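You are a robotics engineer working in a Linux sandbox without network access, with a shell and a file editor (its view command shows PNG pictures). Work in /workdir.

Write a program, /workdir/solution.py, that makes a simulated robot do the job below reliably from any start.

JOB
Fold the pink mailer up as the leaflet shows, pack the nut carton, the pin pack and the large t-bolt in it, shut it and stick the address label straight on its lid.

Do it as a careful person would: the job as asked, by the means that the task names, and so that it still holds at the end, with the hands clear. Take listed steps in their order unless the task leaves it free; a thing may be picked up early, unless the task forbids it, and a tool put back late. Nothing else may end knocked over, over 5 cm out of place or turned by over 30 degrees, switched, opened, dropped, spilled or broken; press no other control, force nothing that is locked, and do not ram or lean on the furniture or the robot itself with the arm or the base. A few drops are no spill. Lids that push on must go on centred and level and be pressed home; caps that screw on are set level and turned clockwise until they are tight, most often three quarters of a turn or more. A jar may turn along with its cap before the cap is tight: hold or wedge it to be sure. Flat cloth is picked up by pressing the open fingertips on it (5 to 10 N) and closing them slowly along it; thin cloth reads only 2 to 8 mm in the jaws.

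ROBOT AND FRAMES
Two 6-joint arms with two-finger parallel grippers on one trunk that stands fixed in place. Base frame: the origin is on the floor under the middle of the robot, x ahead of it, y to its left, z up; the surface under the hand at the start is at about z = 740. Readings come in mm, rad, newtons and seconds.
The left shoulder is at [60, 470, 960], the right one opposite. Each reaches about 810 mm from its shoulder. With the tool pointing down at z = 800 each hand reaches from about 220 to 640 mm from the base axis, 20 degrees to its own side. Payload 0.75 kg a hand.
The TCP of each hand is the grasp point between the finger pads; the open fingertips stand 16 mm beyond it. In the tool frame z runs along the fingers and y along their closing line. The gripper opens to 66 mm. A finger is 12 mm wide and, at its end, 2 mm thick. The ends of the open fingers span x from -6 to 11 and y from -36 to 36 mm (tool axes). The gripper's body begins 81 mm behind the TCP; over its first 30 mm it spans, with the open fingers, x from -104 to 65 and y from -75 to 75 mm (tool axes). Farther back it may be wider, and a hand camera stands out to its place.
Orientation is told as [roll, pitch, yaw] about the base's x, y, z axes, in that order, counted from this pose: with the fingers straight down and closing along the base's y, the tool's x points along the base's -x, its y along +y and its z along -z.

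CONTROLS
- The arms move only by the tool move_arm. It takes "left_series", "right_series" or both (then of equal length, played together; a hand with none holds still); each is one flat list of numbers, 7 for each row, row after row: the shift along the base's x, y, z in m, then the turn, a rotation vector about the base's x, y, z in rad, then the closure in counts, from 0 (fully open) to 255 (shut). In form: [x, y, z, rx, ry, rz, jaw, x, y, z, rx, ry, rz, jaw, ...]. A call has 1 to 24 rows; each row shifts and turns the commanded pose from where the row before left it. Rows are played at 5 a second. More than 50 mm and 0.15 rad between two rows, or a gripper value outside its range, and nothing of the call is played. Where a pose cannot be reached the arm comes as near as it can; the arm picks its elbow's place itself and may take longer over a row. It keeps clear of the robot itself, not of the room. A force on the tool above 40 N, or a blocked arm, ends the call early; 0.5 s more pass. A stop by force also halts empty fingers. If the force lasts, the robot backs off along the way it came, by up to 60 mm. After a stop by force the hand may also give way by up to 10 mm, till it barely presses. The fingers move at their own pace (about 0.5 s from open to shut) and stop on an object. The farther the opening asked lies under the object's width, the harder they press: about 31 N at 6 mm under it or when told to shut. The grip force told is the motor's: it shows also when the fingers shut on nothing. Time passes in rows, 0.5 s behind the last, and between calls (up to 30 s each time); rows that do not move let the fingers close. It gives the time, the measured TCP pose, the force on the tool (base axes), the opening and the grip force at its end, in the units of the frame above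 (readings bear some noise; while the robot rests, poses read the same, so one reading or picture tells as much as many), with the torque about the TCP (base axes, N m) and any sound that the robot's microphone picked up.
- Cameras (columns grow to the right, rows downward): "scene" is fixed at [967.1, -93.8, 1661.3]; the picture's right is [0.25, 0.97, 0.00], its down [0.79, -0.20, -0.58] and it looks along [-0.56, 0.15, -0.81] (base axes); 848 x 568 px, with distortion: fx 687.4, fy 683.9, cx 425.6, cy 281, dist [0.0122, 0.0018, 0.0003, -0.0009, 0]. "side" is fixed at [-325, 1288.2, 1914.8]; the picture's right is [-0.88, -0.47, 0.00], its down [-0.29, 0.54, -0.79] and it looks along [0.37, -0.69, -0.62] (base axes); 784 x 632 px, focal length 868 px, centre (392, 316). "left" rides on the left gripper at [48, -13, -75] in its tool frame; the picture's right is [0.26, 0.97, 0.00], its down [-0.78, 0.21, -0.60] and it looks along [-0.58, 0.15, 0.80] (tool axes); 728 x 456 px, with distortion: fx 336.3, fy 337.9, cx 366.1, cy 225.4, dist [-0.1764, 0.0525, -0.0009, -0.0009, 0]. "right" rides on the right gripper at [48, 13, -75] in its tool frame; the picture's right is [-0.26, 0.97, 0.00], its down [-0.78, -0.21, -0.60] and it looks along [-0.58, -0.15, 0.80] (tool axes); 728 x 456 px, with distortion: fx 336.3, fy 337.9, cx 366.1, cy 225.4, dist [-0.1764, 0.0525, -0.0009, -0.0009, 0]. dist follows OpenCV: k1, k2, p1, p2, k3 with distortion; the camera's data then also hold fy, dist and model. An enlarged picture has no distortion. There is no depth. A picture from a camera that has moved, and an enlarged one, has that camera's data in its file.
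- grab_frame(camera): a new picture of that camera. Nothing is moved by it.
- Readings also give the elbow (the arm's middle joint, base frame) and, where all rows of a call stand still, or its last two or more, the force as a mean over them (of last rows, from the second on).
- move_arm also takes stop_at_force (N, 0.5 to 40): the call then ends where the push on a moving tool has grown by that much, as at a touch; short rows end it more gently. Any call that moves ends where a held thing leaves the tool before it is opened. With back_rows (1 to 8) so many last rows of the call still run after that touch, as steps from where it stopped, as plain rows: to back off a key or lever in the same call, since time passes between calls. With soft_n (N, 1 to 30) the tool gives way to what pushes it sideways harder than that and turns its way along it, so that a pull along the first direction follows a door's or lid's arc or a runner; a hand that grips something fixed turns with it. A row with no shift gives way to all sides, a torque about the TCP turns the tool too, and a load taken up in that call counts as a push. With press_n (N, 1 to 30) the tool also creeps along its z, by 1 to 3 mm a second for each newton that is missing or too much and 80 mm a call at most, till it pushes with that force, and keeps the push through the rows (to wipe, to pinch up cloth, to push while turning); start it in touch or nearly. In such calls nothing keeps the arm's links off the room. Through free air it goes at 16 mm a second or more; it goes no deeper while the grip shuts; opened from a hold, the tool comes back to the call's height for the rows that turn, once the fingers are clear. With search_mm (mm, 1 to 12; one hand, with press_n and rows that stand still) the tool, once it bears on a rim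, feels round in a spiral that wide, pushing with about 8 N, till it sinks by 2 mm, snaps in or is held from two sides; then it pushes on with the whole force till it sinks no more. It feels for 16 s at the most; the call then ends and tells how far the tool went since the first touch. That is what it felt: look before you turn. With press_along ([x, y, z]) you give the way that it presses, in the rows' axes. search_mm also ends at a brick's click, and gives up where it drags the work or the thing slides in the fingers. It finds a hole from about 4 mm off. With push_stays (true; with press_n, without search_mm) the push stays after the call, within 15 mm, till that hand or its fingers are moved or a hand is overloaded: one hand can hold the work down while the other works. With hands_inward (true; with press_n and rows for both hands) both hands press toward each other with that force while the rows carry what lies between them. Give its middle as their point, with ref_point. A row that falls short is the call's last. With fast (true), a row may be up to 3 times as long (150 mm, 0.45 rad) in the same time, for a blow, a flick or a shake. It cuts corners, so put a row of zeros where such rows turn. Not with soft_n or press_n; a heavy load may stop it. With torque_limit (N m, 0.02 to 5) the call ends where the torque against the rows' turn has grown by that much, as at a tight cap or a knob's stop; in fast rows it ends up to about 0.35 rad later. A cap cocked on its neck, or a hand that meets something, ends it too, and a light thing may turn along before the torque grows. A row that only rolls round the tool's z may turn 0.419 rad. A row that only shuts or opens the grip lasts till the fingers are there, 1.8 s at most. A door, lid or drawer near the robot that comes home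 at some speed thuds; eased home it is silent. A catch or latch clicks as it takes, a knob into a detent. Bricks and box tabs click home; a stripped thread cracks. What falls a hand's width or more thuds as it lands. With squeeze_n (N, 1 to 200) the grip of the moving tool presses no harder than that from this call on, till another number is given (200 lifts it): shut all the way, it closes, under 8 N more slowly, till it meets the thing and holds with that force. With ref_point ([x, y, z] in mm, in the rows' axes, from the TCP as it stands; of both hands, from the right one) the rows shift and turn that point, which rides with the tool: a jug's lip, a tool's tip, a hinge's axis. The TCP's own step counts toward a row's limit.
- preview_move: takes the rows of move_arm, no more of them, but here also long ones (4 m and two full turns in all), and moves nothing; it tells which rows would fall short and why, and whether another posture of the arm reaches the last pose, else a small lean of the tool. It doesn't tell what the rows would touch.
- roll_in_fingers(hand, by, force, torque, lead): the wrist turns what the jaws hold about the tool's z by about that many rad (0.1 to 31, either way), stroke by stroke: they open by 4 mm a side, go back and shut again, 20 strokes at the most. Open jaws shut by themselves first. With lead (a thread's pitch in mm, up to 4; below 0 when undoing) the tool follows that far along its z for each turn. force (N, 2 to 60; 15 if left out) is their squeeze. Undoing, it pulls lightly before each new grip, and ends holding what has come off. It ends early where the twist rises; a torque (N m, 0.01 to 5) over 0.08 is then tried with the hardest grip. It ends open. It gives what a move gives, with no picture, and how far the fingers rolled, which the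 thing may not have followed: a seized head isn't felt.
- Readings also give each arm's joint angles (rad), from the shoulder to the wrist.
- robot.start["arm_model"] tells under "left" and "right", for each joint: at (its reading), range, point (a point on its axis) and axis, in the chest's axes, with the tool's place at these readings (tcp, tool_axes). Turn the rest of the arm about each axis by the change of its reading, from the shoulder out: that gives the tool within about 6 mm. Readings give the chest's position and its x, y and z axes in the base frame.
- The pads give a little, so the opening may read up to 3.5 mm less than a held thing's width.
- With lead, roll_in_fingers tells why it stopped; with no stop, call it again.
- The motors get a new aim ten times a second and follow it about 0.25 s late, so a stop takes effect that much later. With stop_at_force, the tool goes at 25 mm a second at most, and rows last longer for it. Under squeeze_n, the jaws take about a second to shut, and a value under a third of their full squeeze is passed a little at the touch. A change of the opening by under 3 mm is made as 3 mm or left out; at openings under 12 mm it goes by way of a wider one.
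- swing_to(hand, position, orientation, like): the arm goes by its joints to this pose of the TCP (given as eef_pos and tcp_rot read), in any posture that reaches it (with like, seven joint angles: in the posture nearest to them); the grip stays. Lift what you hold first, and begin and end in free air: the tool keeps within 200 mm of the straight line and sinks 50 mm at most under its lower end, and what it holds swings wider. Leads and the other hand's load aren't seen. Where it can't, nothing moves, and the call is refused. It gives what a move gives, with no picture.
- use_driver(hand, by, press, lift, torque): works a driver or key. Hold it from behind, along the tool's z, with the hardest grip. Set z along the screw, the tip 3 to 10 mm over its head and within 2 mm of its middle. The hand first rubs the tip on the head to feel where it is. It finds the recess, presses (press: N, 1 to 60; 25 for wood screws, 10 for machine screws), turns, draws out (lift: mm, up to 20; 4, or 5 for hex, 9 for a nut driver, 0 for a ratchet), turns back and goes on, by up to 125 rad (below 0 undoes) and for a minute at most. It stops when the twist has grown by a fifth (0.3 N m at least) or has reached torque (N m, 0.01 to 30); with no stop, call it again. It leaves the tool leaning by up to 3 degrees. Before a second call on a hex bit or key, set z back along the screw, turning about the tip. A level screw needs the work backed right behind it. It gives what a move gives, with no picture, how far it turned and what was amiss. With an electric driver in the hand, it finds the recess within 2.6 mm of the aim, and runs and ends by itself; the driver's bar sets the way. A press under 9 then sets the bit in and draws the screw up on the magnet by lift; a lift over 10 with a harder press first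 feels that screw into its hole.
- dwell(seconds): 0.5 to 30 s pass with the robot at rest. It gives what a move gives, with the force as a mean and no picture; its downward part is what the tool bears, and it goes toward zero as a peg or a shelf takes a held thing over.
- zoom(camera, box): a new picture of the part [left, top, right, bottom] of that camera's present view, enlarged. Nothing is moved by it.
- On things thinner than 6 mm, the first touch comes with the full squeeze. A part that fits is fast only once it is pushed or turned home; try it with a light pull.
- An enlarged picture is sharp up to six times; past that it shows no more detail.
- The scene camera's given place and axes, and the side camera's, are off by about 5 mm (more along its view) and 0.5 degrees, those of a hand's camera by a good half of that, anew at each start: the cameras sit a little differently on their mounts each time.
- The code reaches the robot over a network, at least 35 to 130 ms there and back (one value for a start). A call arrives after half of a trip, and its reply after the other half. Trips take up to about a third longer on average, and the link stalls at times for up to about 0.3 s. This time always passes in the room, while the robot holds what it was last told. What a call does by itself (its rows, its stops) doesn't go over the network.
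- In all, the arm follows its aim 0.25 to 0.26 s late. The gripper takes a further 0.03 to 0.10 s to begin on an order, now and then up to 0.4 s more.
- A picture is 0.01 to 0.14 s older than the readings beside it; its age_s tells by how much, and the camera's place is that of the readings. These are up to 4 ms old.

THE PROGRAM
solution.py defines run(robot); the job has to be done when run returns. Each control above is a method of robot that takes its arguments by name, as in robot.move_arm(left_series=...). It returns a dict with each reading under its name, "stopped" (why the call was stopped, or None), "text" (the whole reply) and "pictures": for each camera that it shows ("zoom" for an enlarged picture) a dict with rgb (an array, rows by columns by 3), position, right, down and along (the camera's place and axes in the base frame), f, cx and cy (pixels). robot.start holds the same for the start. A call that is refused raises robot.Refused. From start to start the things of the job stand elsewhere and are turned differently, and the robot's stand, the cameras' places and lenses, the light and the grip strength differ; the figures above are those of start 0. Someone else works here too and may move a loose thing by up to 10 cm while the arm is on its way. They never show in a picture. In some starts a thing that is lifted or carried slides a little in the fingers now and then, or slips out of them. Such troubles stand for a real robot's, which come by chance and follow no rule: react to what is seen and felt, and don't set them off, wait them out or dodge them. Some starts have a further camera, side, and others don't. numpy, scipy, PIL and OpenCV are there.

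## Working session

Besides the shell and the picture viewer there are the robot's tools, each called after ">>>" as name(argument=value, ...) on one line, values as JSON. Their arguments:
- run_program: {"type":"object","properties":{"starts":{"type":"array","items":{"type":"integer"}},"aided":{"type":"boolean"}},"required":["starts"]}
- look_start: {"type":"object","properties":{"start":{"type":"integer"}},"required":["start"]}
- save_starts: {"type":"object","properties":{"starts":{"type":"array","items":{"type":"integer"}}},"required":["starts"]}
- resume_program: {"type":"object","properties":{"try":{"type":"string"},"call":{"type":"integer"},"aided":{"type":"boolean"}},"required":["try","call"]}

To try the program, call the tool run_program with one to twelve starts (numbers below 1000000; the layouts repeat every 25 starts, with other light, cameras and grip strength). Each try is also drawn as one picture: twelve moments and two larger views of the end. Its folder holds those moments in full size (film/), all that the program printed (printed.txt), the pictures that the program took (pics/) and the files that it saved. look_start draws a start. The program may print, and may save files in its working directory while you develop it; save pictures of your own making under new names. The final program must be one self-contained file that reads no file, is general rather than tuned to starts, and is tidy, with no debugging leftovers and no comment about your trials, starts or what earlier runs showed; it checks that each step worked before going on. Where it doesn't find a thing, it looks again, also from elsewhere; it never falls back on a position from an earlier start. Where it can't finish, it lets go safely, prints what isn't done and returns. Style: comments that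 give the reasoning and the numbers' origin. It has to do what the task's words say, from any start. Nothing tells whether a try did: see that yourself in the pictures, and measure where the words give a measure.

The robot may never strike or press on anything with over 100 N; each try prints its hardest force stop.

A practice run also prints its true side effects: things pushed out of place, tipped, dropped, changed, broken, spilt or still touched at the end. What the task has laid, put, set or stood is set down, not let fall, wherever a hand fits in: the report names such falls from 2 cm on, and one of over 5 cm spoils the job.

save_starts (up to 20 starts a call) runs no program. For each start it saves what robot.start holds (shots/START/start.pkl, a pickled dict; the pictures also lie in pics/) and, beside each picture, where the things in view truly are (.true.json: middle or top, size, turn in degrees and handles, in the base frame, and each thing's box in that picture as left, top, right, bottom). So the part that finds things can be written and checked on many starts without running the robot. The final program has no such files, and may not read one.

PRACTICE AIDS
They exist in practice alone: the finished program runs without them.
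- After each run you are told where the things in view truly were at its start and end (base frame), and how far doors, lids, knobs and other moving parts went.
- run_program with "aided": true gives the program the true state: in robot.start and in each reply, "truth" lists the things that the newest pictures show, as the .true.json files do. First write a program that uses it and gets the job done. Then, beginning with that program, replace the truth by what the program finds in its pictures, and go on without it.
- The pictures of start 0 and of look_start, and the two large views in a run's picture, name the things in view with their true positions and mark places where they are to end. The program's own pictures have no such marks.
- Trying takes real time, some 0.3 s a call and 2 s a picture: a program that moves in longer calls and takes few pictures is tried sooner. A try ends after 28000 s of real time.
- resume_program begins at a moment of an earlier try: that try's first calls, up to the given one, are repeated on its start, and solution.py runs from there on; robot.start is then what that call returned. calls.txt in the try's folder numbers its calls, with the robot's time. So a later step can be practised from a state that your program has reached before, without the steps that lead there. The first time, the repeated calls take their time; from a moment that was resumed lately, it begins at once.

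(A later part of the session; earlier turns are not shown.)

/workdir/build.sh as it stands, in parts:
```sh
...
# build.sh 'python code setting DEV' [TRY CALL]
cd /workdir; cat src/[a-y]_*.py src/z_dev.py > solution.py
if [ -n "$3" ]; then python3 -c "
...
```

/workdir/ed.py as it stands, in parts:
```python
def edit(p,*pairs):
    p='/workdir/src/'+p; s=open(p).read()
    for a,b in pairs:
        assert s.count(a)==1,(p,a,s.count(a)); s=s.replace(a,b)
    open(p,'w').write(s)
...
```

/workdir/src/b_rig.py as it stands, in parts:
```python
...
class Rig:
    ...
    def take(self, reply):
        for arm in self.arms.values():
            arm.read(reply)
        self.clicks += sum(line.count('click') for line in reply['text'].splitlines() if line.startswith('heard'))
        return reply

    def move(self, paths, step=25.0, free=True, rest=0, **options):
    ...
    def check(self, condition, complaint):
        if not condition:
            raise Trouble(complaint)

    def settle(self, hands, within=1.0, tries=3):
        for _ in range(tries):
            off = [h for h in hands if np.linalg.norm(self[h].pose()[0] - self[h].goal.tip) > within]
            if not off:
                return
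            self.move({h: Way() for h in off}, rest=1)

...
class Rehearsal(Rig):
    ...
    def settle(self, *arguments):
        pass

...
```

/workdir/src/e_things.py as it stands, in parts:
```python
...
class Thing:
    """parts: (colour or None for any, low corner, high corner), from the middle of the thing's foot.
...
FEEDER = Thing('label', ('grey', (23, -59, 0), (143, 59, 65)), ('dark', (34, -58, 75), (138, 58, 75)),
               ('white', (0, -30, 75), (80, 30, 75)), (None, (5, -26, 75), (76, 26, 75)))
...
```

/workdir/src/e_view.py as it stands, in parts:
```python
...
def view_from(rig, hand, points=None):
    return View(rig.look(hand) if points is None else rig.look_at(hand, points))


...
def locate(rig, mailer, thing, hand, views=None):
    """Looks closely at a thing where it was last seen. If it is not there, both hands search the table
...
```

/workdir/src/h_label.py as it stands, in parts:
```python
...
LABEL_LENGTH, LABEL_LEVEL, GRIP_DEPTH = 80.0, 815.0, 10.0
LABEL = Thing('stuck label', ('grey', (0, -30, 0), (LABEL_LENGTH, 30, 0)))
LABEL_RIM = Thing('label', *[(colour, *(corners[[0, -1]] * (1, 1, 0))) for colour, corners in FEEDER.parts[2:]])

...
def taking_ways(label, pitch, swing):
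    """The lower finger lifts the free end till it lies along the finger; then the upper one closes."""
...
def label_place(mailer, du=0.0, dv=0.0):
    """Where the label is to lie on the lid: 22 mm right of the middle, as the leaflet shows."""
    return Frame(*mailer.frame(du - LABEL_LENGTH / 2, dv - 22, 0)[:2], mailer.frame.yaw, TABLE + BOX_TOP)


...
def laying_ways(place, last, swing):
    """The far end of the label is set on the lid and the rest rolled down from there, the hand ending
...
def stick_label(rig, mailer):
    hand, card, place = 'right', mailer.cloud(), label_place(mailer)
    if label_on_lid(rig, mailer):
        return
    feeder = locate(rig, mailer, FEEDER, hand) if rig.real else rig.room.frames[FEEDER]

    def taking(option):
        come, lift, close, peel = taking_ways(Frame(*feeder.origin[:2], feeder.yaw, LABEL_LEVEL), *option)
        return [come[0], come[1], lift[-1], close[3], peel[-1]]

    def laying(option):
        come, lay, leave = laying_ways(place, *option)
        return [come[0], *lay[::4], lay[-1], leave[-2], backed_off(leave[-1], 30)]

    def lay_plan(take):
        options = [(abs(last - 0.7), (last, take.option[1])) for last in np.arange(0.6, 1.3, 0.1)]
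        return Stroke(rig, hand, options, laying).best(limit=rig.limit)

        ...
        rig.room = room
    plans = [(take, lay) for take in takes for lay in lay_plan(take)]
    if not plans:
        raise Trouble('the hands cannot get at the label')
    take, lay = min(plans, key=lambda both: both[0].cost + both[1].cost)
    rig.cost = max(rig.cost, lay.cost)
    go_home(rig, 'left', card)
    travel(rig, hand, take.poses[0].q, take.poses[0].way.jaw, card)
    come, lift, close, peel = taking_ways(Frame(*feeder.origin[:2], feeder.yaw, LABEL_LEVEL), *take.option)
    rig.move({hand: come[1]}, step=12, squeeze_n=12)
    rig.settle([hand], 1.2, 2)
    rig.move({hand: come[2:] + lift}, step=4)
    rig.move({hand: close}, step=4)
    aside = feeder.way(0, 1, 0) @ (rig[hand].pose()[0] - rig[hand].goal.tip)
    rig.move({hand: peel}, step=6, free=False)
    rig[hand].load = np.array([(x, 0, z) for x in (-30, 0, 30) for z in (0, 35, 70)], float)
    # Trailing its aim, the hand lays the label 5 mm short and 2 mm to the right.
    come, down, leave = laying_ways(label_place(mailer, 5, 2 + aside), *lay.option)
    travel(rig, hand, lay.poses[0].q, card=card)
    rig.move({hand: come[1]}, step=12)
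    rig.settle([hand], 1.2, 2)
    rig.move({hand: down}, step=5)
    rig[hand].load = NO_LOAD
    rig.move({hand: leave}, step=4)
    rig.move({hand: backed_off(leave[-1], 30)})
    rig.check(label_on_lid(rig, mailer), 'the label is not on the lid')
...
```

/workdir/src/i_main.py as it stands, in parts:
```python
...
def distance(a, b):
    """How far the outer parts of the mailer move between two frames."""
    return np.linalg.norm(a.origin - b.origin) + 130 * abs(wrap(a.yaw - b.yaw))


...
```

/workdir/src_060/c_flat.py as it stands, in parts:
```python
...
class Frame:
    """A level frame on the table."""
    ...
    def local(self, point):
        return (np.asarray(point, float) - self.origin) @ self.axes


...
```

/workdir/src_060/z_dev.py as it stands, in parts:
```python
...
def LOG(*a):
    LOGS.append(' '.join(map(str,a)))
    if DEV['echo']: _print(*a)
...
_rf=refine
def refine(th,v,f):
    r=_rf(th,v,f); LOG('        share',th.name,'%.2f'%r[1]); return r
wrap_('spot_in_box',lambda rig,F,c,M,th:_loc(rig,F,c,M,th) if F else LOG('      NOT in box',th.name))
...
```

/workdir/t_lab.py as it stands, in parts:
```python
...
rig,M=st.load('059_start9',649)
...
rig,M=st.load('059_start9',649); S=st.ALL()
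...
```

View /workdir/v/a.png

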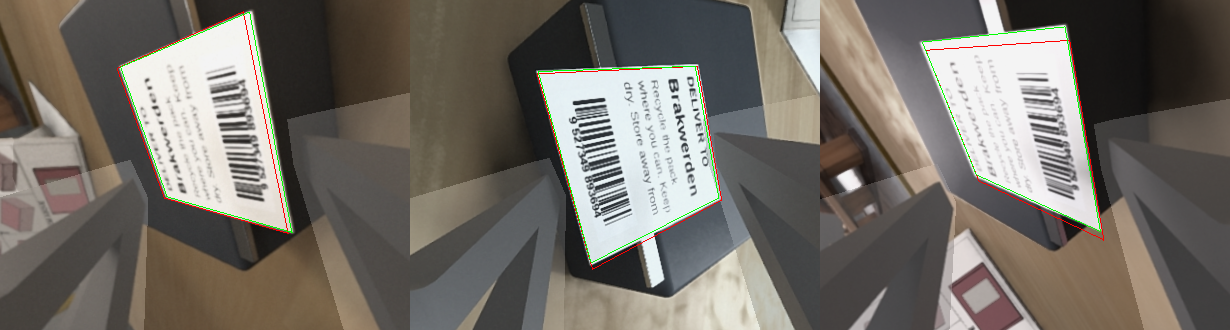

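```bash
cd /workdir; sed -i "s/^  out=\[\]/  out=[]; LABEL_RIM=Thing('label',('white',(0,-30,0),(80,30,0)))/" t_lab2.py; python t_lab2.py; grep -n "label\|located" runs/060_start{13,16,18,23}/log.txt | grep -v "plan\|share" | cut -c1-170
```

```text
059_start1 [-1.6  0.4 -0.7] -0.6 0.77
059_start1 [-1.5  0.4 -0.7] -0.6 0.77
059_start1 [-1.7  0.4 -0.5] -0.6 0.77
059_start1 [-1.5  0.4 -0.7] -0.5 0.77
059_start9 [ 0.2  0.9 -0.2] -0.1 0.73
059_start9 [ 0.2  1.  -0.3] -0.2 0.73
059_start9 [ 0.2  0.9 -0.2] -0.1 0.73
059_start9 [ 0.2  0.9 -0.2] -0.2 0.73
059_start11 [-0.2 -3.2  0.9] -0.0 0.81
059_start11 [-0.  -3.2  0.8] -0.0 0.82
059_start11 [-0.2 -3.2  1. ] -0.2 0.81
059_start11 [-0.1 -3.2  0.8] -0.2 0.81
runs/060_start13/log.txt:4:  38 located board [398.  198.7 740. ] 228 ([395.0, 197.0, 749.0], 48.0, 0)
runs/060_start13/log.txt:10:  47 located label [ 328.  -430.2  740. ] 328 ([323.0, -430.0, 815.0], -32.0, 0)
runs/060_start13/log.txt:132: 858 located nut carton [398.7 198.9 752. ] 228 ([395.0, 197.0, 760.0], 48.0, 0)
runs/060_start13/log.txt:135: 860 located nut carton [395.5 195.  752. ] 228 ([395.0, 197.0, 760.0], 48.0, 0)
runs/060_start13/log.txt:138: 875 located nut carton [396.9 -21.4 741.6] -4 ([393.0, -23.0, 750.0], -5.0, 0)
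runs/060_start13/log.txt:142: 880 located pin pack [454.  157.4 752. ] 49 ([450.0, 153.0, 761.0], 48.0, 0)
runs/060_start13/log.txt:145: 882 located pin pack [450.9 156.2 752. ] 48 ([450.0, 153.0, 761.0], 48.0, 0)
runs/060_start13/log.txt:148: 899 located pin pack [400.2 -69.7 741.6] 176 ([395.0, -66.0, 751.0], -185.0, 0)
runs/060_start13/log.txt:152: 904 located large t-bolt [346.1 245.9 752. ] 48 ([342.0, 244.0, 760.0], 48.0, 0)
runs/060_start13/log.txt:155: 906 located large t-bolt [344.2 241.2 752. ] 49 ([342.0, 244.0, 760.0], 48.0, 0)
runs/060_start13/log.txt:158: 919 located large t-bolt [401.8  16.8 741.6] 356 ([396.0, 18.0, 750.0], -6.0, 0)
runs/060_start13/log.txt:216:1175 == stick the label on 1
runs/060_start13/log.txt:218:      label None
runs/060_start13/log.txt:220:1179 located label [ 327.5 -429.8  740. ] 328 ([323.0, -430.0, 815.0], -32.0, 0)
runs/060_start13/log.txt:222:      label (array([ -0.1, -20.7,  58.5]), np.float64(-1.8))
runs/060_start13/log.txt:225:1199 == press the label down 1
runs/060_start13/log.txt:227:      label (array([  1.1, -24. ,  58.5]), np.float64(0.1))
runs/060_start16/log.txt:4:  38 located board [313.5 366.8 740. ] 241 ([310.0, 369.0, 749.0], 61.0, 0)
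runs/060_start16/log.txt:10:  47 located label [ 393.6 -386.7  740. ] 20 ([394.0, -382.0, 815.0], 20.0, 0)
runs/060_start16/log.txt:92: 477 located nut carton [313.1 364.6 752. ] 61 ([310.0, 369.0, 760.0], 61.0, 0)
runs/060_start16/log.txt:95: 479 located nut carton [313.  365.7 752. ] 61 ([310.0, 369.0, 760.0], 61.0, 0)
runs/060_start16/log.txt:98: 495 located nut carton [381.6 -20.7 741.6] -2 ([380.0, -17.0, 750.0], -3.0, 0)
runs/060_start16/log.txt:102: 500 located pin pack [378.2 335.7 752. ] 61 ([374.0, 339.0, 761.0], 61.0, 0)
runs/060_start16/log.txt:105: 502 located pin pack [377.2 336.7 752. ] 62 ([374.0, 339.0, 761.0], 61.0, 0)
runs/060_start16/log.txt:108: 520 located pin pack [378.6 -65.7 741.6] 176 ([378.0, -58.0, 751.0], -184.0, 0)
runs/060_start16/log.txt:112: 525 located large t-bolt [252.6 399.2 752. ] 61 ([248.0, 403.0, 760.0], 61.0, 0)
runs/060_start16/log.txt:115: 527 located large t-bolt [253.  400.6 752. ] 61 ([248.0, 403.0, 760.0], 61.0, 0)
runs/060_start16/log.txt:118: 544 located large t-bolt [373.3  22.1 741.6] 179 ([371.0, 27.0, 750.0], -181.0, 0)
runs/060_start16/log.txt:148: 647 == stick the label on 1
runs/060_start16/log.txt:150:      label None
runs/060_start16/log.txt:152: 651 located label [ 394.4 -386.   740. ] 20 ([394.0, -382.0, 815.0], 20.0, 0)
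runs/060_start16/log.txt:154:      label (array([  8.6, -20.8,  58.5]), np.float64(-1.1))
runs/060_start16/log.txt:157: 671 == press the label down 1
runs/060_start16/log.txt:159:      label (array([  8.4, -23.2,  58.5]), np.float64(0.3))
runs/060_start18/log.txt:4:  38 located board [318.3 126.8 740. ] 281 ([313.0, 134.0, 749.0], -258.0, 0)
runs/060_start18/log.txt:10:  47 located label [ 326.8 -492.7  740. ] 338 ([334.0, -487.0, 815.0], -21.0, 0)
runs/060_start18/log.txt:111: 669 located nut carton [317.8 126.4 752. ] 101 ([313.0, 134.0, 760.0], -258.0, 0)
runs/060_start18/log.txt:114: 671 located nut carton [318.  124.6 752. ] 101 ([313.0, 134.0, 760.0], -258.0, 0)
runs/060_start18/log.txt:117: 686 located nut carton [402.4 -36.1 741.6] 174 ([399.0, -27.0, 750.0], -5.0, 0)
runs/060_start18/log.txt:121: 691 located pin pack [387.2 143.6 752. ] 101 ([381.0, 153.0, 761.0], -258.0, 0)
runs/060_start18/log.txt:124: 693 located pin pack [385.3 143.8 752. ] 102 ([381.0, 153.0, 761.0], -258.0, 0)
runs/060_start18/log.txt:127: 709 located pin pack [400.  -81.  741.6] 353 ([396.0, -69.0, 751.0], -5.0, 0)
runs/060_start18/log.txt:131: 714 located large t-bolt [248.8 109.8 752. ] 101 ([244.0, 119.0, 760.0], -258.0, 0)
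runs/060_start18/log.txt:134: 716 located large t-bolt [248.7 110.4 752. ] 101 ([244.0, 119.0, 760.0], -258.0, 0)
runs/060_start18/log.txt:137: 731 located large t-bolt [393.1  12.2 741.6] 353 ([390.0, 22.0, 750.0], -6.0, 0)
runs/060_start18/log.txt:170: 860 == stick the label on 1
runs/060_start18/log.txt:172:      label None
runs/060_start18/log.txt:174: 864 located label [ 326.5 -493.8  740. ] 338 ([334.0, -487.0, 815.0], -21.0, 0)
runs/060_start18/log.txt:176:      label (array([ 11.2, -27.6,  58.5]), np.float64(0.8))
runs/060_start18/log.txt:179: 884 == press the label down 1
runs/060_start18/log.txt:181:      label (array([ 12.3, -27.8,  58.5]), np.float64(0.6))
runs/060_start23/log.txt:4:  38 located board [362.8 417.4 740. ] 201 ([362.0, 415.0, 749.0], 21.0, 0)
runs/060_start23/log.txt:10:  47 located label [ 320.6 -323.9  740. ] 10 ([320.0, -327.0, 815.0], 10.0, 0)
runs/060_start23/log.txt:112: 519 located nut carton [362.7 416.8 752. ] 201 ([362.0, 415.0, 760.0], 21.0, 0)
runs/060_start23/log.txt:115: 521 located nut carton [361.8 415.7 752. ] 201 ([362.0, 415.0, 760.0], 21.0, 0)
runs/060_start23/log.txt:118: 539 located nut carton [369.3  26.7 741.6] -2 ([369.0, 26.0, 750.0], -182.0, 0)
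runs/060_start23/log.txt:122: 544 located pin pack [392.3 352.5 752. ] 21 ([390.0, 351.0, 761.0], 21.0, 0)
runs/060_start23/log.txt:125: 546 located pin pack [390.6 352.6 752. ] 21 ([390.0, 351.0, 761.0], 21.0, 0)
runs/060_start23/log.txt:128: 563 located pin pack [374.8 -19.9 741.6] 177 ([373.0, -16.0, 751.0], -184.0, 0)
runs/060_start23/log.txt:132: 568 located large t-bolt [337.  482.3 752. ] 21 ([336.0, 481.0, 760.0], 21.0, 0)
runs/060_start23/log.txt:135: 570 located large t-bolt [337.3 481.6 752. ] 21 ([336.0, 481.0, 760.0], 21.0, 0)
runs/060_start23/log.txt:138: 587 located large t-bolt [363.9  69.2 741.6] 179 ([365.0, 69.0, 750.0], -181.0, 0)
runs/060_start23/log.txt:169: 700 == stick the label on 1
runs/060_start23/log.txt:171:      label None
runs/060_start23/log.txt:173: 704 located label [ 320.9 -323.7  740. ] 10 ([320.0, -327.0, 815.0], 10.0, 0)
runs/060_start23/log.txt:175:      label (array([  6. , -19.6,  58.5]), np.float64(-1.4))
runs/060_start23/log.txt:178: 724 == press the label down 1
runs/060_start23/log.txt:180:      label (array([  6.6, -22.7,  58.5]), np.float64(-0.2))
```

```bash
cd /workdir; python - <<'E'
from ed import *
edit('h_label.py',("LABEL_RIM = Thing('label', *[(colour, *(corners[[0, -1]] * (1, 1, 0))) for colour, corners in FEEDER.parts[2:]])","WHITE_LABEL = Thing('label', ('white', (0, -30, 0), (LABEL_LENGTH, 30, 0)))"),
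('''    feeder = locate(rig, mailer, FEEDER, hand) if rig.real else rig.room.frames[FEEDER]

    def taking(option):
        come, lift, close, peel = taking_ways(Frame(*feeder.origin[:2], feeder.yaw, LABEL_LEVEL), *option)
''','''    feeder = locate(rig, mailer, FEEDER, hand) if rig.real else rig.room.frames[FEEDER]
    label = Frame(*feeder.origin[:2], feeder.yaw, LABEL_LEVEL)

    def taking(option):
        come, lift, close, peel = taking_ways(label, *option)
'''),
('''    come, lift, close, peel = taking_ways(Frame(*feeder.origin[:2], feeder.yaw, LABEL_LEVEL), *take.option)
    rig.move({hand: come[1]}, step=12, squeeze_n=12)
    rig.settle([hand], 1.2, 2)
''','''    # A look from above and one from just before the label take out what error the arm has in this posture.
    for _ in range(2):
        if rig.real:
            seen, share = refine(WHITE_LABEL, [view_from(rig, hand)], label, level_too=True)
            rig.check(share > 0.2, 'the label is not where it should be')
            label = seen if share > 0.4 and distance(seen, label) < 12 else label
        come, lift, close, peel = taking_ways(label, *take.option)
        rig.move({hand: come[1]}, step=12, squeeze_n=12)
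        rig.settle([hand], 1.2, 2)
'''),
('''    # Trailing its aim, the hand lays the label 5 mm short and 2 mm to the right.
    come, down, leave = laying_ways(label_place(mailer, 5, 2 + aside), *lay.option)''','''    # Trailing its aim, the hand lays the label some 2 mm short and 2 mm to the right.
    come, down, leave = laying_ways(label_place(mailer, 2, 2 + aside), *lay.option)'''))
edit('z_dev.py',('''def refine(th,v,f):
    r=_rf(th,v,f); LOG('        share',th.name,'%.2f'%r[1]); return r''','''def refine(th,v,f,**k):
    r=_rf(th,v,f,**k); LOG('        share',th.name,'%.2f'%r[1],f.local(r[0].origin) if k else ''); return r'''))
E
cat t_lab.py | head -40; time python t_lab.py 2>&1 | tail -40
```

```text
from vw import *
for tr,cs in (('059_start1',(792,831,849)),('059_start9',(822,861,879)),('059_start11',(674,692))):
    for c in cs:
        cams,M,loose,T=view(tr,c); F,S=fit_mailer(cams,M,loose); seen,share=refine(LABEL,[View(x) for x in cams],label_place(F))
        print(tr,c,F.frame.local(seen(40,0,0)),round(np.degrees(seen.yaw-F.frame.yaw),1),round(share,2))
import st
rig,M=st.load('059_start9',649)
for x in (250,290,310,340,385,430):
    for y in (-200,0,100):
        set_lookouts(rig,Frame(x,y,0)); print(x,y,[(rig[h].pose(rig[h].lookout)[0].round().tolist(),rig[h].lookout[3:].round(2).tolist()) for h in SIDE])
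rig,M=st.load('059_start9',649); S=st.ALL()
m=M
for s in st.shutting_steps():
    t=time.time(); print(s.what,'%.1f'%st.rehearse(rig,m,s)[0],'%.1fs'%(time.time()-t)); m=m.bent(s.usual)
print('repress',st.rehearse(rig,m.bent({'lid':80}),st.shutting_steps()[4])[0])
for mm,name in ((M,'open'),(m,'shut')):
  for x0,x1 in ((385,345),(320,385),(430,385)):
    mm=st.Mailer(st.Frame(x0,-20,-.2),mm.angles); r=st.Rehearsal(rig,mm.frame,st.HOPELESS)
    try: st.slide(r,mm,st.Frame(x1,-10,0)); print(name,x0,x1,'cost',r.cost)
    except st.Trouble as e: print(name,x0,x1,e)
059_start1 792 [499.7 -45.2  58.5] 293.8 0.0
059_start1 831 [ -3.4 -26.8  58.5] 1.2 0.95
059_start1 849 [ -3.4 -25.2  58.5] 0.2 0.95
059_start9 822 [300.7 147.6  58.5] 230.4 0.0
059_start9 861 [ -2.8 -30.6  58.5] 0.0 0.98
059_start9 879 [ -2.4 -30.2  58.5] 0.7 0.99
059_start11 674 [ -6.3 -21.4  58.5] 1.7 0.95
059_start11 692 [ -6.4 -19.8  58.5] 2.3 0.97
250 -200 [([290.0, 35.0, 950.0], [0.31, 0.95, -0.77]), ([290.0, -435.0, 950.0], [0.47, 1.32, -1.92])]
250 0 [([290.0, 235.0, 950.0], [0.45, 0.99, -1.26]), ([290.0, -235.0, 950.0], [0.48, 1.0, -1.2])]
250 100 [([290.0, 335.0, 950.0], [0.47, 1.15, -1.6]), ([290.0, -135.0, 950.0], [0.42, 0.93, -0.93])]
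290 -200 [([290.0, 35.0, 950.0], [0.28, 0.93, -0.67]), ([290.0, -435.0, 950.0], [0.48, 1.3, -1.86])]
290 0 [([290.0, 235.0, 950.0], [0.43, 0.96, -1.17]), ([290.0, -235.0, 950.0], [0.46, 0.97, -1.12])]
290 100 [([290.0, 335.0, 950.0], [0.47, 1.12, -1.52]), ([290.0, -135.0, 950.0], [0.39, 0.9, -0.84])]
310 -200 [([290.0, 35.0, 950.0], [0.24, 0.9, -0.56]), ([290.0, -435.0, 950.0], [0.49, 1.27, -1.79])]
310 0 [([290.0, 235.0, 950.0], [0.41, 0.93, -1.06]), ([290.0, -235.0, 950.0], [0.44, 0.93, -1.01])]
310 100 [([290.0, 335.0, 950.0], [0.47, 1.08, -1.43]), ([290.0, -135.0, 950.0], [0.36, 0.87, -0.73])]
340 -200 [([310.0, 35.0, 950.0], [0.23, 0.91, -0.54]), ([310.0, -435.0, 950.0], [0.5, 1.24, -1.74])]
340 0 [([310.0, 235.0, 950.0], [0.41, 0.92, -1.05]), ([310.0, -235.0, 950.0], [0.44, 0.93, -1.0])]
340 100 [([310.0, 335.0, 950.0], [0.47, 1.06, -1.41]), ([310.0, -135.0, 950.0], [0.35, 0.87, -0.72])]
385 -200 [([355.0, 35.0, 950.0], [0.26, 0.97, -0.63]), ([355.0, -435.0, 950.0], [0.5, 1.22, -1.71])]
385 0 [([355.0, 235.0, 950.0], [0.42, 0.96, -1.13]), ([355.0, -235.0, 950.0], [0.45, 0.96, -1.08])]
385 100 [([355.0, 335.0, 950.0], [0.47, 1.07, -1.45]), ([355.0, -135.0, 950.0], [0.38, 0.93, -0.8])]
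430 -200 [([360.0, 35.0, 950.0], [0.24, 0.96, -0.57]), ([360.0, -435.0, 950.0], [0.5, 1.2, -1.66])]
430 0 [([360.0, 235.0, 950.0], [0.41, 0.94, -1.07]), ([360.0, -235.0, 950.0], [0.44, 0.95, -1.02])]
430 100 [([360.0, 335.0, 950.0], [0.47, 1.05, -1.39]), ([360.0, -135.0, 950.0], [0.36, 0.91, -0.74])]
fold the flap 0.3 0.2s
fold the left wing 1.2 0.2s
fold the right wing 2.2 0.2s
lower the lid 2.0 0.4s
shut the lid 2.0 0.3s
stick the label on 1.7 0.3s
press the label down 0.0 0.1s
repress 0.2560093820994784
open 385 345 cost 0.0
open 320 385 cost 0.0
open 430 385 cost 0.0
shut 385 345 cost 0.162628711642968
shut 320 385 cost 0.15086974688055196
shut 430 385 cost 0.1919185530527482
real	0m7.955s
user	0m7.983s
sys	0m0.128s
```

```bash
cd /workdir; cat src/f_fold.py
```

```text
# ---------------------------------------------------------------------------------------------
# Folding.
# ---------------------------------------------------------------------------------------------
def leaning_axes(lean, closing):
    """Tool axes with the hand's body leaning over by the level vector `lean` (its length in rad)."""
    return tool_axes(-turn(cross(UP, lean)) @ UP, closing)


def axes_across(closing, sideways, flip):
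    """Tool axes for fingers that close exactly along `closing` and point as far down as that lets
    them, then swung by `sideways` about that line. flip (+1 or -1) is one of the two ways round."""
    closing = unit(closing)
    level = unit(cross(UP, closing))
    return tool_axes(cross(level, closing) * np.cos(sideways) - level * np.sin(sideways), flip * closing)


def finger_way(point, axes, finger, opening, order=None, push=(0, 0, 0)):
    """The waypoint that sets the lower corner of one fingertip (+1 or -1 along the tool's y) at a point."""
    corner = axes[:, 1] * finger * opening / 2 - axes[:, 0] * 5.5 * np.clip(axes[2, 0] / 0.05, -1, 1)
    return Way(point - corner, axes, jaw_for(opening if order is None else order), push, cross(corner, push))


def pair_way(first, second, sideways, flip, order=None, push=(0, 0, 0)):
    """The waypoint that sets the two fingertips at two points."""
    opening = np.linalg.norm(first - second)
    return Way((first + second) / 2, axes_across(first - second, sideways, flip),
               jaw_for(opening if order is None else order), push)


def backed_off(way, by):
    return Way(way.tip + by * UP, way.axes, way.jaw)


def swings(most, step=0.2):
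    """Options (cost, (sideways, flip)) for axes_across; upright is cheapest."""
    return [(s * s, (s, flip)) for s in np.arange(-most, most + 0.01, step) for flip in (1, -1)]


def on_own_side(*spots):
    return {hand: [(u, v * s) for u, v in spots] for hand, s in SIDE.items()}


class Press:
    """Holds the mailer by pressing shut fingertips on the flat card, at one of the spots (u, v) that
    are given for the hand that holds."""

    def __init__(self, mailer, spots, force=20, height=CARD):
        self.mailer, self.spots, self.force, self.height = mailer, spots, force, height
        self.touched = [] if height == CARD else list(PANELS)[1:]

    def options(self, hand):
        return [(0.15 * i + 0.6 * lean ** 2 + 0.2 * bearing ** 2, (spot, lean, bearing, yaw))
                for i, spot in enumerate(self.spots[hand]) for lean in (0.15, 0.35, 0.55, 0.75)
                for bearing in (-0.9, -0.45, 0, 0.45, 0.9) for yaw in np.arange(8) * np.pi / 4]

    def stroke(self, hand, option):
        spot, lean, bearing, yaw = option
        point = self.mailer.frame(*spot, self.height)
        toward = about_z(bearing) @ unit((shoulder(hand) - point) * (1, 1, 0))
        way = finger_way(point, leaning_axes(lean * toward, about_z(yaw) @ toward), 0, 0)
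        return [backed_off(way, 40), way]

    def take(self, rig, hand, way):
        rig.move({hand: backed_off(way, 6)}, step=15)
        rig.settle([hand], 2.5, 1)
        rig.move({hand: [way, Way(push=-self.force * UP)]}, step=4, free=False, rest=1)

    def release(self, rig, hand):
        way = rig[hand].goal
        rig.move({hand: [Way(), backed_off(way, 8)]}, step=4, free=False)
        rig.move({hand: backed_off(way, 40)})


class Pinch:
    """Holds the mailer by pinching a standing panel at one of the spots (u, v) and pressing it down."""
    force = 12

    def __init__(self, mailer, name, spots, opening=30, touched=(), centre=None):
        self.mailer, self.name, self.spots, self.opening = mailer, name, spots, opening
        self.touched, self.centre = [name, *touched], centre

    def options(self, hand):
        return [(0.15 * i + 0.6 * cost, (spot, swing)) for i, spot in enumerate(self.spots) for cost, swing in swings(0.8, 0.1)]

    def stroke(self, hand, option):
        spot, swing = option
        normal = self.mailer.placing(self.name)[0][:, 2]
        way = Way(self.mailer.point(self.name, flat(spot)), axes_across(normal, *swing), jaw_for(self.opening))
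        return [backed_off(way, by) for by in (55, 36, 18, 0)]

    def take(self, rig, hand, way):
        rig.move({hand: way}, step=12, squeeze_n=30)
        rig.settle([hand], 1.5, 2)
        rig.move({hand: [Way(jaw=SHUT)] * 5}, free=False)
        bear(rig, hand, way.tip if self.centre is None else self.centre, self.force)

    def release(self, rig, hand):
        let_go(rig, hand, self.opening)


def with_holder(rig, hands, mailer, name, options, stroke, hold, angles, touched=()):
    """Plans a stroke of one of the hands that takes a panel through the given angles, sets the other
    hand on the mailer and brings the first to the stroke's start. Gives that hand and its option."""
    card, rest = mailer.cloud(), mailer.cloud([*family(name), *hold.touched, *touched])
    swept = np.vstack([mailer.bent({name: a}).cloud(hold.touched) for a in angles])
    grips = {h: Stroke(rig, h, hold.options(h), functools.partial(hold.stroke, h), swept) for h in map(other_hand, hands)}
    hand, work, grip = best_pair(rig, [Stroke(rig, h, options, stroke, rest) for h in hands], grips, name)
    holder = other_hand(hand)
    if min(p.gap_to_arm(posed_now(rig[hand])) for p in grip.poses) < 30:
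        go_home(rig, hand, card)
    travel(rig, holder, grip.poses[0].q, grip.poses[0].way.jaw, card)
    hold.take(rig, holder, grip.poses[-1].way)
    travel(rig, hand, work.poses[0].q, work.poses[0].way.jaw, card)
    return hand, work.option


class Crease:
    """Places in the plane across a crease that lies on the table, at a distance `along` it."""

    def __init__(self, mailer, name, along=0.0):
        _, point, out, _ = PANELS[name]
        self.out = mailer.frame.way(*out, 0)
        self.line = cross(UP, self.out)
        self.origin = mailer.frame(flat(point)) + along * self.line

    def ray(self, angle):
        return self.out * np.cos(rad(angle)) + UP * np.sin(rad(angle))

    def at(self, angle, radius):
        return self.origin + radius * self.ray(angle)


def felt_height(rig, hand, point, way):
    """Presses the fingertip that a waypoint has at a point down there, and tells how much too high it reads."""
    rig.move({hand: [backed_off(way, 5), way]}, step=8, free=False, rest=2)
    tip, axes = rig[hand].pose()
    rig.move({hand: backed_off(way, 6)}, step=8, free=False)
    return (tip + axes @ way.axes.T @ (point - way.tip) - point)[2]


def come_off(rig, hand, mailer, way, finger, crease):
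    """Lifts the hand from a waypoint. A fingertip that was pressed hard can be stuck in the card and
    take it along. It is then set down again and prised out by rocking it from side to side."""
    point = way.tip + finger * way.axes[:, 1] * opening_at(way.jaw) / 2
    lifted = Mailer(Frame(*mailer.frame.origin[:2], mailer.frame.yaw, TABLE + 65), mailer.angles)
    for rock in (0.25, 0.35, 0.45, None):
        rig.move({hand: backed_off(way, 70)})
        sight = rig.real and Sight(rig.look(hand), point)
        if not sight or sight.overlap(mailer) > sight.overlap(lifted):
            return
        rig.check(rock, 'the mailer sticks to a finger')
        spins = [turn(by * rock * crease.out) for by in (0, 1, -1, 0)]
        rig.move({hand: backed_off(way, 15)}, step=15)
        rig.move({hand: [Way(point + (3 + 6 * rock) * UP + spin @ (way.tip - point), spin @ way.axes) for spin in spins]},
                 step=8, free=False)


def pinch_lift(rig, mailer, name, length, places, behind, end, squeeze):
    """Raises a panel that lies flat. One finger presses the card down just behind the crease, the
    other closes on the cut edge, and the hand rolls over the first with the edge stuck to the second."""
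    press = min(1.8 * squeeze, 18) * -UP

    def ways(option, shift=np.zeros(3), level=0.0):
        along, (sideways, flip) = option
        crease = Crease(mailer, name, along)
        pivot = crease.at(0, -behind) + CARD / 2 * UP

        def way(tilt, opening, order=None, push=(0, 0, 0)):
            return finger_way(pivot + shift, axes_across(crease.ray(tilt + level), sideways, flip), -flip, opening, order, push)

        # The outer finger stands a card's thickness lower, and bears 4 N.
        tilt, order = -np.degrees(CARD / 66), length + behind - 15
        rest, standing, closed = way(tilt, 66), way(tilt, 66, 66, press), way(tilt, length + behind, order, press)
        for w in standing, closed:
            w.push, w.twist = w.push - 4 * UP, w.twist + cross(33 * crease.out, -4 * UP)
        lift = []
        for angle in np.r_[0, 2, np.arange(5, end + 1, 5)]:
            edge = crease.at(angle, length) - pivot
            tilt, span = np.degrees(np.arctan2(edge[2], edge @ crease.out)) - 0.7, np.linalg.norm(edge)
            lift.append(way(tilt, span, order, press))
        release = [way(tilt, span + 4, None, press)] * 3 + [way(tilt, span + 4), backed_off(way(tilt, span + 4), 12)]
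        return [backed_off(rest, 45), backed_off(rest, 5)], [rest, standing], [closed] * 5, lift, release

    def stroke(option):
        land, down, _, lift, release = ways(option)
        return [land[0], down[0], lift[len(lift) // 2], release[-1]]

    # Swung farther over, a fingertip meets the edge with its very corner only, and rides over it.
    options = [(0.1 * i + 5 * cost, (along, swing)) for i, along in enumerate(places) for cost, swing in swings(0.5, 0.1)
               if Crease(mailer, name, along).at(0, 66)[0] > rig.room.edge + 12]
    card = mailer.cloud()
    hand, plan = best_hand(rig, SIDE, options, stroke, mailer.cloud(leave_out=[name]), name)
    along, swing = plan.option
    crease = Crease(mailer, name, along)
    go_home(rig, other_hand(hand), card)
    travel(rig, hand, plan.poses[0].q, OPEN, card)
    rig.move({hand: backed_off(plan.poses[1].way, 12)}, step=12, squeeze_n=squeeze)
    # Both fingers have to bear, which takes a hand that is level to a degree. So each feels its ground first.
    outer, inner = (felt_height(rig, hand, point, finger_way(point, axes_across(crease.ray(-5 * finger), *swing), finger * swing[1], 66,
                                                             push=-12 * UP))
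                    for finger, point in ((1, crease.at(0, 40) + CARD / 2 * UP), (-1, crease.at(0, -behind - 2) + CARD / 2 * UP)))
    rig.check(max(abs(outer), abs(inner)) < 7, f'the {name} does not lie where it should')
    for shift in (0, 2, 4):
        land, down, close, lift, release = ways(plan.option, shift * crease.out + inner * UP, np.degrees((outer - inner) / 66))
        rig.move({hand: land[1]}, step=12)
        rig.settle([hand])
        rig.move({hand: down}, step=3, free=False, rest=1)
        rig.move({hand: close}, free=False)
        if not rig.real or rig[hand].opening > length + behind - 8:
            break
        # The outer finger stood on the card and has missed its edge.
        rig.move({hand: [Way(), backed_off(close[0], 6), land[1]]}, step=4, free=False, rest=2)
    else:
        raise Trouble(f'the fingers miss the edge of the {name}')
    rig.move({hand: lift}, step=4, free=False, rest=5)
    rig.move({hand: release}, step=6, free=False)
    come_off(rig, hand, mailer, release[-2], -swing[1], crease)


def sweep(rig, mailer, name, places, hold, path, angles, turn_at, seconds):
    """Pushes a raised panel over with the inner face of the trailing finger. path(crease) gives
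    (place of that fingertip, opening, lean of the hand, push)."""
    def ways(option):
        along, (sideways, flip) = option
        crease = Crease(mailer, name, along)
        return [finger_way(point, axes_across(crease.ray(-lean), sideways, flip), flip, opening, push=push)
                for point, opening, lean, push in path(crease)]

    def stroke(option):
        way = ways(option)
        return [backed_off(way[0], 45), *way[::3], backed_off(way[-1], 30)]

    options = [(0.1 * i + 2 * cost, (along, swing)) for i, along in enumerate(places) for cost, swing in swings(0.6)]
    hand, option = with_holder(rig, SIDE, mailer, name, options, stroke, hold, angles)
    way = ways(option)
    rig.move({hand: way[0]}, step=12)
    rig.settle([hand], 1.5, 2)
    rig.move({hand: way[1:turn_at]}, step=12, free=False)
    if seconds:
        rig.wait(seconds)
    rig.move({hand: way[turn_at:]}, step=16, free=False)
    rig.move({hand: backed_off(way[-1], 45)})
    hold.release(rig, other_hand(hand))


def fold_over(rig, mailer, name, length, places, spots, end, seconds, inset=12):
    """Folds a raised panel right over, since a crease keeps only about half of its bend."""
    start = mailer.angles[name]
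    depth = min(inset, length * np.sin(rad(start)) - 3)

    def path(crease):
        yield crease.at(start, length) - depth * UP + 7 * crease.out, 66, 10, np.zeros(3)
        for a in np.r_[start, start, start + 3, np.linspace(start + 8, 90, 9)]:
            yield (crease.at(a, length) - np.interp(a, (start, 70), (depth, inset)) * UP, np.interp(a, (50, 90), (66, 30)),
                   np.interp(a, (50, 90), (10, 3)), -np.interp(a, (15, 30, 70), (5.5, 4, 1)) * crease.out)
        for a in np.linspace(100, end, 8):
            yield (crease.at(a, length - inset) + np.interp(a, (120, 180), (0, CARD * 1.5)) * UP, 24, 3,
                   np.interp(a, (160, 178), (length / 25, 4)) * crease.ray(a + 90))
        for a in np.linspace(end, 75, 6):
            yield crease.at(a, length - inset) + CARD * 1.5 * UP, np.interp(a, (75, 110), (36, 24)), 3, np.zeros(3)

    sweep(rig, mailer, name, places, Press(mailer, spots), path, np.linspace(start, end, 5), 21, seconds)


def fold_front(rig, mailer):
    """Held for some seconds, a crease keeps 0.59 of its bend. This one has to keep 86 to 91 degrees, or
    the side walls cannot be rolled in. If it came out short before, it is folded that much farther."""
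    angle = mailer.angles['front']
    end = 150 + (min(88 - angle, 6) / 0.59 if angle > 70 else 0)
    fold_over(rig, mailer, 'front', 58.3, (-35, 35, -55, 55, -70, 70), on_own_side((22, 20), (22, 50)), end, 8)


def fold_back_ear(rig, side, mailer):
    # A side wall holds down only the ear next to it.
    spots = on_own_side((80, 20), (30, 20), (30, 50))
    spots[side] += on_own_side((30, 110), (-30, 125))[side]
    fold_over(rig, mailer, side + ' back ear', 49, (0,), spots, 178, 0.5, inset=10)


def fold_front_ear(rig, hand, mailer):
    """One finger stays outside the standing front wall while the other swings round the corner and
    pinches the ear against the wall's inside."""
    s, name = SIDE[hand], hand + ' front ear'
    mailer = mailer.bent({'front': 82})

    def place(inward, beyond):
        return mailer.point('front', (-53.5 - 31, s * (83.7 + beyond), CARD / 2 + inward))

    behind = 40 * np.sin(rad(min(mailer.angles[name], 0))) - 23
    pairs = [((behind, 30), (-22, -32)), ((0, 30), (-20, -28)), ((18, 22), (-16, -26)), ((28, 6), (-12, -26)),
< truncated lines 293-317 >
...int = mailer.bent({'back': angle}).point(name, flat((53.5 + 40, SIDE[hand] * (83.7 + 22))))
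    return Way(point, axes_across(mailer.frame.way(0, 1, 0), rad(lean), flip), jaw)


def raise_back(rig, hand, mailer, keep=False):
    """Takes the back wall up by its ear, till it stays half up or, with `keep`, till the hand holds it
    upright. The hand has to turn with the wall and cannot turn a whole right angle, so it takes the
    wall part of the way, lets it set and grips anew."""
    def ways(option):
        first, last, flip = option
        start = mailer.angles['back']
        return [ear_way(mailer, hand, start + by, first + by, flip) for by in np.linspace(0, last - first, 9)]

    def stroke(option):
        way = ways(option)
        return [Way(way[0].tip - 55 * way[0].axes[:, 2], way[0].axes, jaw_for(26)), *way[::2]]

    hold, holder = Press(mailer, on_own_side((-10, 110), (-10, 30), (-25, 130))), other_hand(hand)
    for stage in range(6):
        rest = 90 - mailer.angles['back']
        spans = {rest} if keep and rest < 56 else {min(span, rest) for span in (64, 52, 42)}
        options = [(0.05 * (max(spans) - span) + (span < rest) + 0.02 * abs(50 - last), (last - span, last, flip))
                   for span in spans for last in (60, 54, 44, 34) for flip in (1, -1) if last - span > -15]
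        if stage == 0:
            option = with_holder(rig, [hand], mailer, 'back', options, stroke, hold, (90 - rest, 60, 90))[1]
        else:
            _, plan = best_hand(rig, [hand], options, stroke, mailer.cloud(family('back')), 'back', [posed_now(rig[holder])])
            travel(rig, hand, plan.poses[0].q, plan.poses[0].way.jaw, mailer.cloud())
            option = plan.option
        way, span = ways(option), option[1] - option[0]
        rig.move({hand: Way(way[0].tip, way[0].axes, jaw_for(26))}, step=14, squeeze_n=40)
        rig.settle([hand], 1.2, 2)
        rig.move({hand: [Way(jaw=SHUT)] * 5}, free=False)
        rig.move({hand: way[1:]}, step=14, free=False)
        if keep and span > rest - 0.1:
            bear(rig, hand, mailer.frame(45, 40 * SIDE[hand], 0), 10)
            hold.release(rig, holder)
            return mailer.bent({'back': 86})
        # A crease takes its set in some seconds. Led back, the wall does not snap out of the fingers.
        rig.wait(6)
        kept = 0.52 * (90 - rest + span)
        back = ear_way(mailer, hand, kept + 8, option[1] - 0.92 * kept + 8, option[2])
        rig.move({hand: [w for w, a in zip(way, np.linspace(90 - rest, 90 - rest + span, 9)) if a > kept + 8][::-1] + [back]},
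                 step=14, free=False)
        let_go(rig, hand, away=-55 * back.axes[:, 2])
        mailer = survey(rig, mailer.bent({'back': kept}), {'back': (0, 75)}, [hand], twice=False)
        # Below some 35 degrees the lid would tip the blank over backward.
        if not keep and mailer.angles['back'] > 39:
            return hold.release(rig, holder)
    raise Trouble('the back wall does not stay up')


def form_box(rig, hand, mailer):
    """One hand holds the back wall up while the other rolls its side in and then holds that."""
    other = other_hand(hand)
    mailer = close_side(rig, other, survey(rig, raise_back(rig, hand, mailer, keep=True), STANDING, [other]), True)
    let_go(rig, hand)
    close_side(rig, hand, survey(rig, mailer, STANDING, [hand]), False)
    for each in SIDE:
        let_go(rig, each)


STANDING = {'back': (75, 93), 'lid': (-12, 3)}


def right_back(rig, holder, mailer):
    """A side closes only on a back wall at 83 to 90 degrees. Leaning out, the wall holds its ear too high;
    leaning in, it is in the way itself. The hand that holds it is moved to put that right."""
    if 83 < mailer.angles['back'] < 89.5:
        return mailer
    way, crease = rig[holder].goal, Crease(mailer, 'back')
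    bend = turn(rad(mailer.angles['back'] - 86) * crease.line)
    rig.move({holder: Way(crease.origin + bend @ (way.tip - crease.origin), bend @ way.axes, None, way.push, way.twist)}, free=False, rest=2)
    return mailer.bent({'back': 86})


def finished_side(side):
    return dict.fromkeys(['front', 'back'] + [f'{side} {part}' for part in ('front ear', 'back ear', 'outer', 'top', 'inner')], 90)


def bear(rig, hand, point, force):
    """Makes a hand that grips the mailer press it on the table, with the load centred at the point."""
    push = -force * UP
    rig.move({hand: Way(push=push, twist=cross(point - rig[hand].goal.tip, push))}, free=False, rest=2)


class Side(Crease):
    """A side in cross-section: the outer wall, the 5 mm wide top and the inner wall."""

    def __init__(self, mailer, hand):
        super().__init__(mailer, hand + ' outer', 18 * SIDE[hand])
        self.mailer, self.hand = mailer, hand
        self.outer, self.top, self.inner = (mailer.angles[f'{hand} {part}'] for part in ('outer', 'top', 'inner'))

    def on_inner(self, outer, top, inner, length):
        """A point on the outside of the inner wall."""
        slope = outer + top + inner
        return self.at(outer, 57.5) + 5 * self.ray(outer + top) + length * self.ray(slope) + CARD / 2 * self.ray(slope - 90)

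    def way(self, swing, finger, point, opening, lean, order=None, push=(0, 0, 0)):
        """finger is 1 for the outer one and -1 for the inner one; the hand leans outward."""
        return finger_way(point, axes_across(self.ray(-lean), *swing), finger * swing[1], opening, order, push)

    def begin(self, rig, stroke):
        """Chooses a swing for the stroke and brings the hand to its start."""
        hand = self.hand
        card = self.mailer.cloud(family(hand + ' outer') + [hand + ' front ear', hand + ' back ear'])
        _, plan = best_hand(rig, [hand], swings(0.4, 0.1), stroke, card, hand + ' wall', [posed_now(rig[other_hand(hand)])])
        travel(rig, hand, plan.poses[0].q, plan.poses[0].way.jaw, self.mailer.cloud())
        return plan.option


def stand_side(rig, hand, mailer):
    """Lifts a side by its raised edge, pinches it and holds it upright till it stays half up."""
    side = Side(mailer, hand)
    edge = side.on_inner(side.outer, side.top, side.inner, 57)

    def ways(swing):
        lift = [side.way(swing, 1, edge - min(12, edge[2] - TABLE - 4) * UP + 7 * side.out, 66, 15)]
        lift += [side.way(swing, 1, side.on_inner(side.outer + (32 - side.outer) * t, 5 * t, side.inner + (45 - side.inner) * t, 57) - 13 * UP,
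                          66, 15 - 5 * t, push=-(4.5 - 3 * t) * side.out) for t in np.linspace(0, 1, 9)]
        grip = [side.way(swing, 1, side.on_inner(32, 5, 45, 44), opening, 8) for opening in (44, 22, CARD)] + [Way(jaw=SHUT)] * 4
        stand = [side.way(swing, 1, side.on_inner(a, 0, np.interp(a, (32, 90), (50, 3)), 43), CARD, np.interp(a, (32, 90), (8, 0)), 0)
                 for a in np.linspace(38, 90, 8)]
        leave = [side.way(swing, 1, side.on_inner(*at), opening, lean) for *at, opening, lean in
                 ((84, 0, 3, 43, 24, 0), (70, 0, 8, 48, 40, 4), (50, 0, 15, 58, 40, 8))]
        return lift, grip, stand, leave + [backed_off(leave[-1], 35)]

    def stroke(swing):
        lift, _, stand, leave = ways(swing)
        return [backed_off(lift[0], 60), lift[0], lift[-1], stand[-1], leave[-1]]

    lift, grip, stand, leave = ways(side.begin(rig, stroke))
    rig.move({hand: lift[0]}, step=12, squeeze_n=10)
    rig.settle([hand], 1.5, 2)
    rig.move({hand: lift[1:] + grip}, step=12, free=False)
    rig.move({hand: stand}, step=12, free=False)
    rig.wait(6)
    rig.move({hand: leave}, step=20, free=False)


def roll_side(rig, hand, mailer):
    """Pushes a side that stands half up against the ears and rolls its inner wall in over them.
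    The tabs reach their slots only if the first of the two creases at the top takes most of its right
    angle. A push far from them bends the second one, so the finger keeps close till the first is bent."""
    side, near = Side(mailer, hand), 11
    sprung = side.top + side.inner > 85

    def ways(swing):
        if sprung:
            # It was rolled before and has sprung back. The outer finger stands it up again.
            roll = [side.way(swing, 1, side.at(outer, 51) + side.ray(outer - 90), opening, 25)
                    for outer, opening in ((side.outer - 4, 46), (70, 36), (90, 30))]
            come = [Way(roll[0].tip + 12 * side.out + z * UP, roll[0].axes, roll[0].jaw) for z in (55, 4)]
        else:
            edge = side.on_inner(side.outer - 4, 0, 15, 57)
            come = [side.way(swing, -1, edge + 20 * side.out + z * UP, 40, 12) for z in (30, TABLE + 72 - edge[2])]
            roll = [side.way(swing, -1, side.on_inner(outer, 3, 22, near), 40, lean) for outer, lean in ((75, 16), (90, 20))]
        for top, bend, length, lean in ((12, 36, near, 22), (27, 38, near, 24), (42, 40, near, 24), (57, 40, near, 24),
                                        (72, 40, near, 24), (85, 40, near, 24), *[(90, 45, near, 24)] * 6,
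                                        (90, 52, 17, 18), (90, 58, 24, 11), (90, 62, 32, 4))[4 * sprung:]:
            point, fold = side.on_inner(90, top, bend, length), top + bend
            opening = ((side.origin - point) @ side.out + CARD / 2 + np.interp(fold, (45, 90), (20, 0))) / np.cos(rad(lean))
            # A crease yields to about 75 N mm. Past the level, the outer finger takes the sideways part.
            normal = 75 / (length + 5) * side.ray(180 + fold)
            push = normal[2] * UP + min(normal @ side.out, -1.5) * side.out
            roll.append(side.way(swing, -1, point, opening, lean, push=push))
        return come, roll

    def stroke(swing):
        come, roll = ways(swing)
        return [*come, *roll[:7:2], *roll[-5::2]]

    swing = side.begin(rig, stroke)
    come, roll = ways(swing)
    rig.move({hand: come[1]}, step=15, squeeze_n=40)
    rig.settle([hand], 1.5, 2)
    clicks = rig.clicks
    rig.move({hand: roll[:-3]}, step=10, free=False)
    rig.move({hand: roll[-3:]}, step=10, free=False)
    if snap_tabs(rig, side, swing, clicks):
        return True
    # The hand leaves as it came, so that the side springs back no faster than it.
    rig.move({hand: [Way(w.tip + 3 * UP, w.axes, w.jaw) for w in roll[-1:-4:-1]]
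              + [side.way(swing, 1, side.at(outer, 50) + 2 * side.out, 44, 22) for outer in (88, 70, 48)]}, step=12, free=False)
    rig.move({hand: Way(rig[hand].goal.tip + 10 * side.out + 60 * UP)})
    return False


def right_front(rig, hand, mailer):
    """A crease stays where it is put within some 14 degrees, and the front wall is left leaning out
    by the work on its ears. They then stand too high for the side to close, so it is pushed upright."""
    def ways(option):
        v, lean, roll = option
        axes = leaning_axes(lean * mailer.frame.way(0, SIDE[hand], 0), mailer.frame.way(1, 0, 0)) @ about_z(roll)
        way = Way(mailer.frame(-70, v * SIDE[hand], 48), axes, SHUT)
        edge = mailer.frame([(-54.3, by, 58.3) for by in range(-84, 85, 3)])
        way.tip += mailer.frame.way(hand_gap(way, edge) / 0.93, 0, 0)
        return [Way(way.tip + mailer.frame.way(*by), axes, SHUT) for by in ((-28, 0, 50), (-28, 0, 0), (5, 0, 0))]

    options = [(0.01 * (60 - v) + lean ** 2, (v, lean, roll)) for v in (60, 40) for lean in (0, 0.2, 0.4, 0.6)
               for roll in np.arange(4) * np.pi / 2]
    _, plan = best_hand(rig, [hand], options, ways, mailer.cloud(family('front')), 'front', [posed_now(rig[other_hand(hand)])])
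    above, behind, home = ways(plan.option)
    travel(rig, hand, plan.poses[0].q, SHUT, mailer.cloud())
    rig.move({hand: behind}, step=15)
    rig.move({hand: [home, Way(), Way(), between(home, behind, 0.5), above]}, step=8, free=False)


def close_side(rig, hand, mailer, first):
    """Stands a side up and rolls it in, and gives the mailer as it is then. The other hand holds the
    back wall if this is the first side, and else the side that is closed."""
    outer, top, inner = (f'{hand} {part}' for part in ('outer', 'top', 'inner'))
    front_is_up = not first
    for _ in range(8):
        try:
            if mailer.angles[outer] < 33:
                stand_side(rig, hand, mailer)
                mailer = mailer.bent({outer: 46, top: 2, inner: 21})
            else:
                if first:
                    mailer = right_back(rig, other_hand(hand), mailer)
                if not front_is_up:
                    right_front(rig, hand, mailer)
                mailer, before, front_is_up = mailer.bent({'front': 88, outer: 51, top: 42, inner: 65}), mailer, False
                if roll_side(rig, hand, before):
                    return mailer.bent({**finished_side(hand), 'back': 87})
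        except Trouble as trouble:
            if not rig.real:
                raise
            print(f'closing the {hand} side: {trouble}')
            withdraw(rig, [hand])
        mailer = survey(rig, mailer, {outer: (-3, 75), inner: (-6, 105), **STANDING}, [hand])
    raise Trouble(f'the {hand} side does not close')


def snap_tabs(rig, side, swing, clicks):
    """Pinches the double wall shut and lets the fingers slide down it. The outer wall stands on the base,
    so only the inner one is dragged along, till its two tabs click into their slots."""
    hand, arm = side.hand, rig[side.hand]

    def way(height, opening, order=None, push=0):
        return side.way(swing, 1, side.at(90, height) + CARD / 2 * side.out, opening, 0, order, push * UP)

    for height, squeeze in ((27, 12), (21, 12), (21, 18), (24, 10)):
        # The tabs scrape over the base on their way, and jam under the least load. So the hand rather pulls up.
        rig.move({hand: [way(height, 20), way(height, 14, push=2)] + [way(height, 8, 0, 3)] * 7}, step=6, free=False, squeeze_n=40)
        # Shut, the double wall reads 5.5 mm.
        if not rig.real or arm.opening < 7.5:
            rig.move({hand: [way(22, 6.6, 10)] + [Way(jaw=SHUT)] * 7}, step=6, free=False, squeeze_n=squeeze)
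            rig.move({hand: [way(z, 6.6, 0, -1.2 * squeeze) for z in (22, 12)]}, step=2, free=False, rest=2)
        if rig.clicks - clicks >= 2:
            rig.move({hand: [Way(push=-10 * UP)] * 3}, free=False, squeeze_n=30)
            bear(rig, hand, side.mailer.frame(-10, 55 * SIDE[hand], 0), 10)
            return True
        rig.move({hand: [Way()] * 2 + [Way(jaw=jaw_for(20))] * 3}, free=False)
    return False


def let_go(rig, hand, opening=26, away=55 * UP):
    way = rig[hand].goal
    rig.move({hand: [Way(), Way(), Way(jaw=jaw_for(opening))]}, free=False, rest=3)
    rig.move({hand: Way(way.tip + away)}, step=15)


def withdraw(rig, hands=SIDE):
    """After trouble: lets go and lifts the hands off the work."""
    for hand in hands:
        arm = rig[hand]
        arm.load = NO_LOAD
        if arm.goal.tip[2] < TABLE + 190:
            try:
                let_go(rig, hand, min(arm.opening + 14, 66), 60 * unit(UP - arm.goal.axes[:, 2]))
            except Trouble as trouble:
                print(trouble)
```

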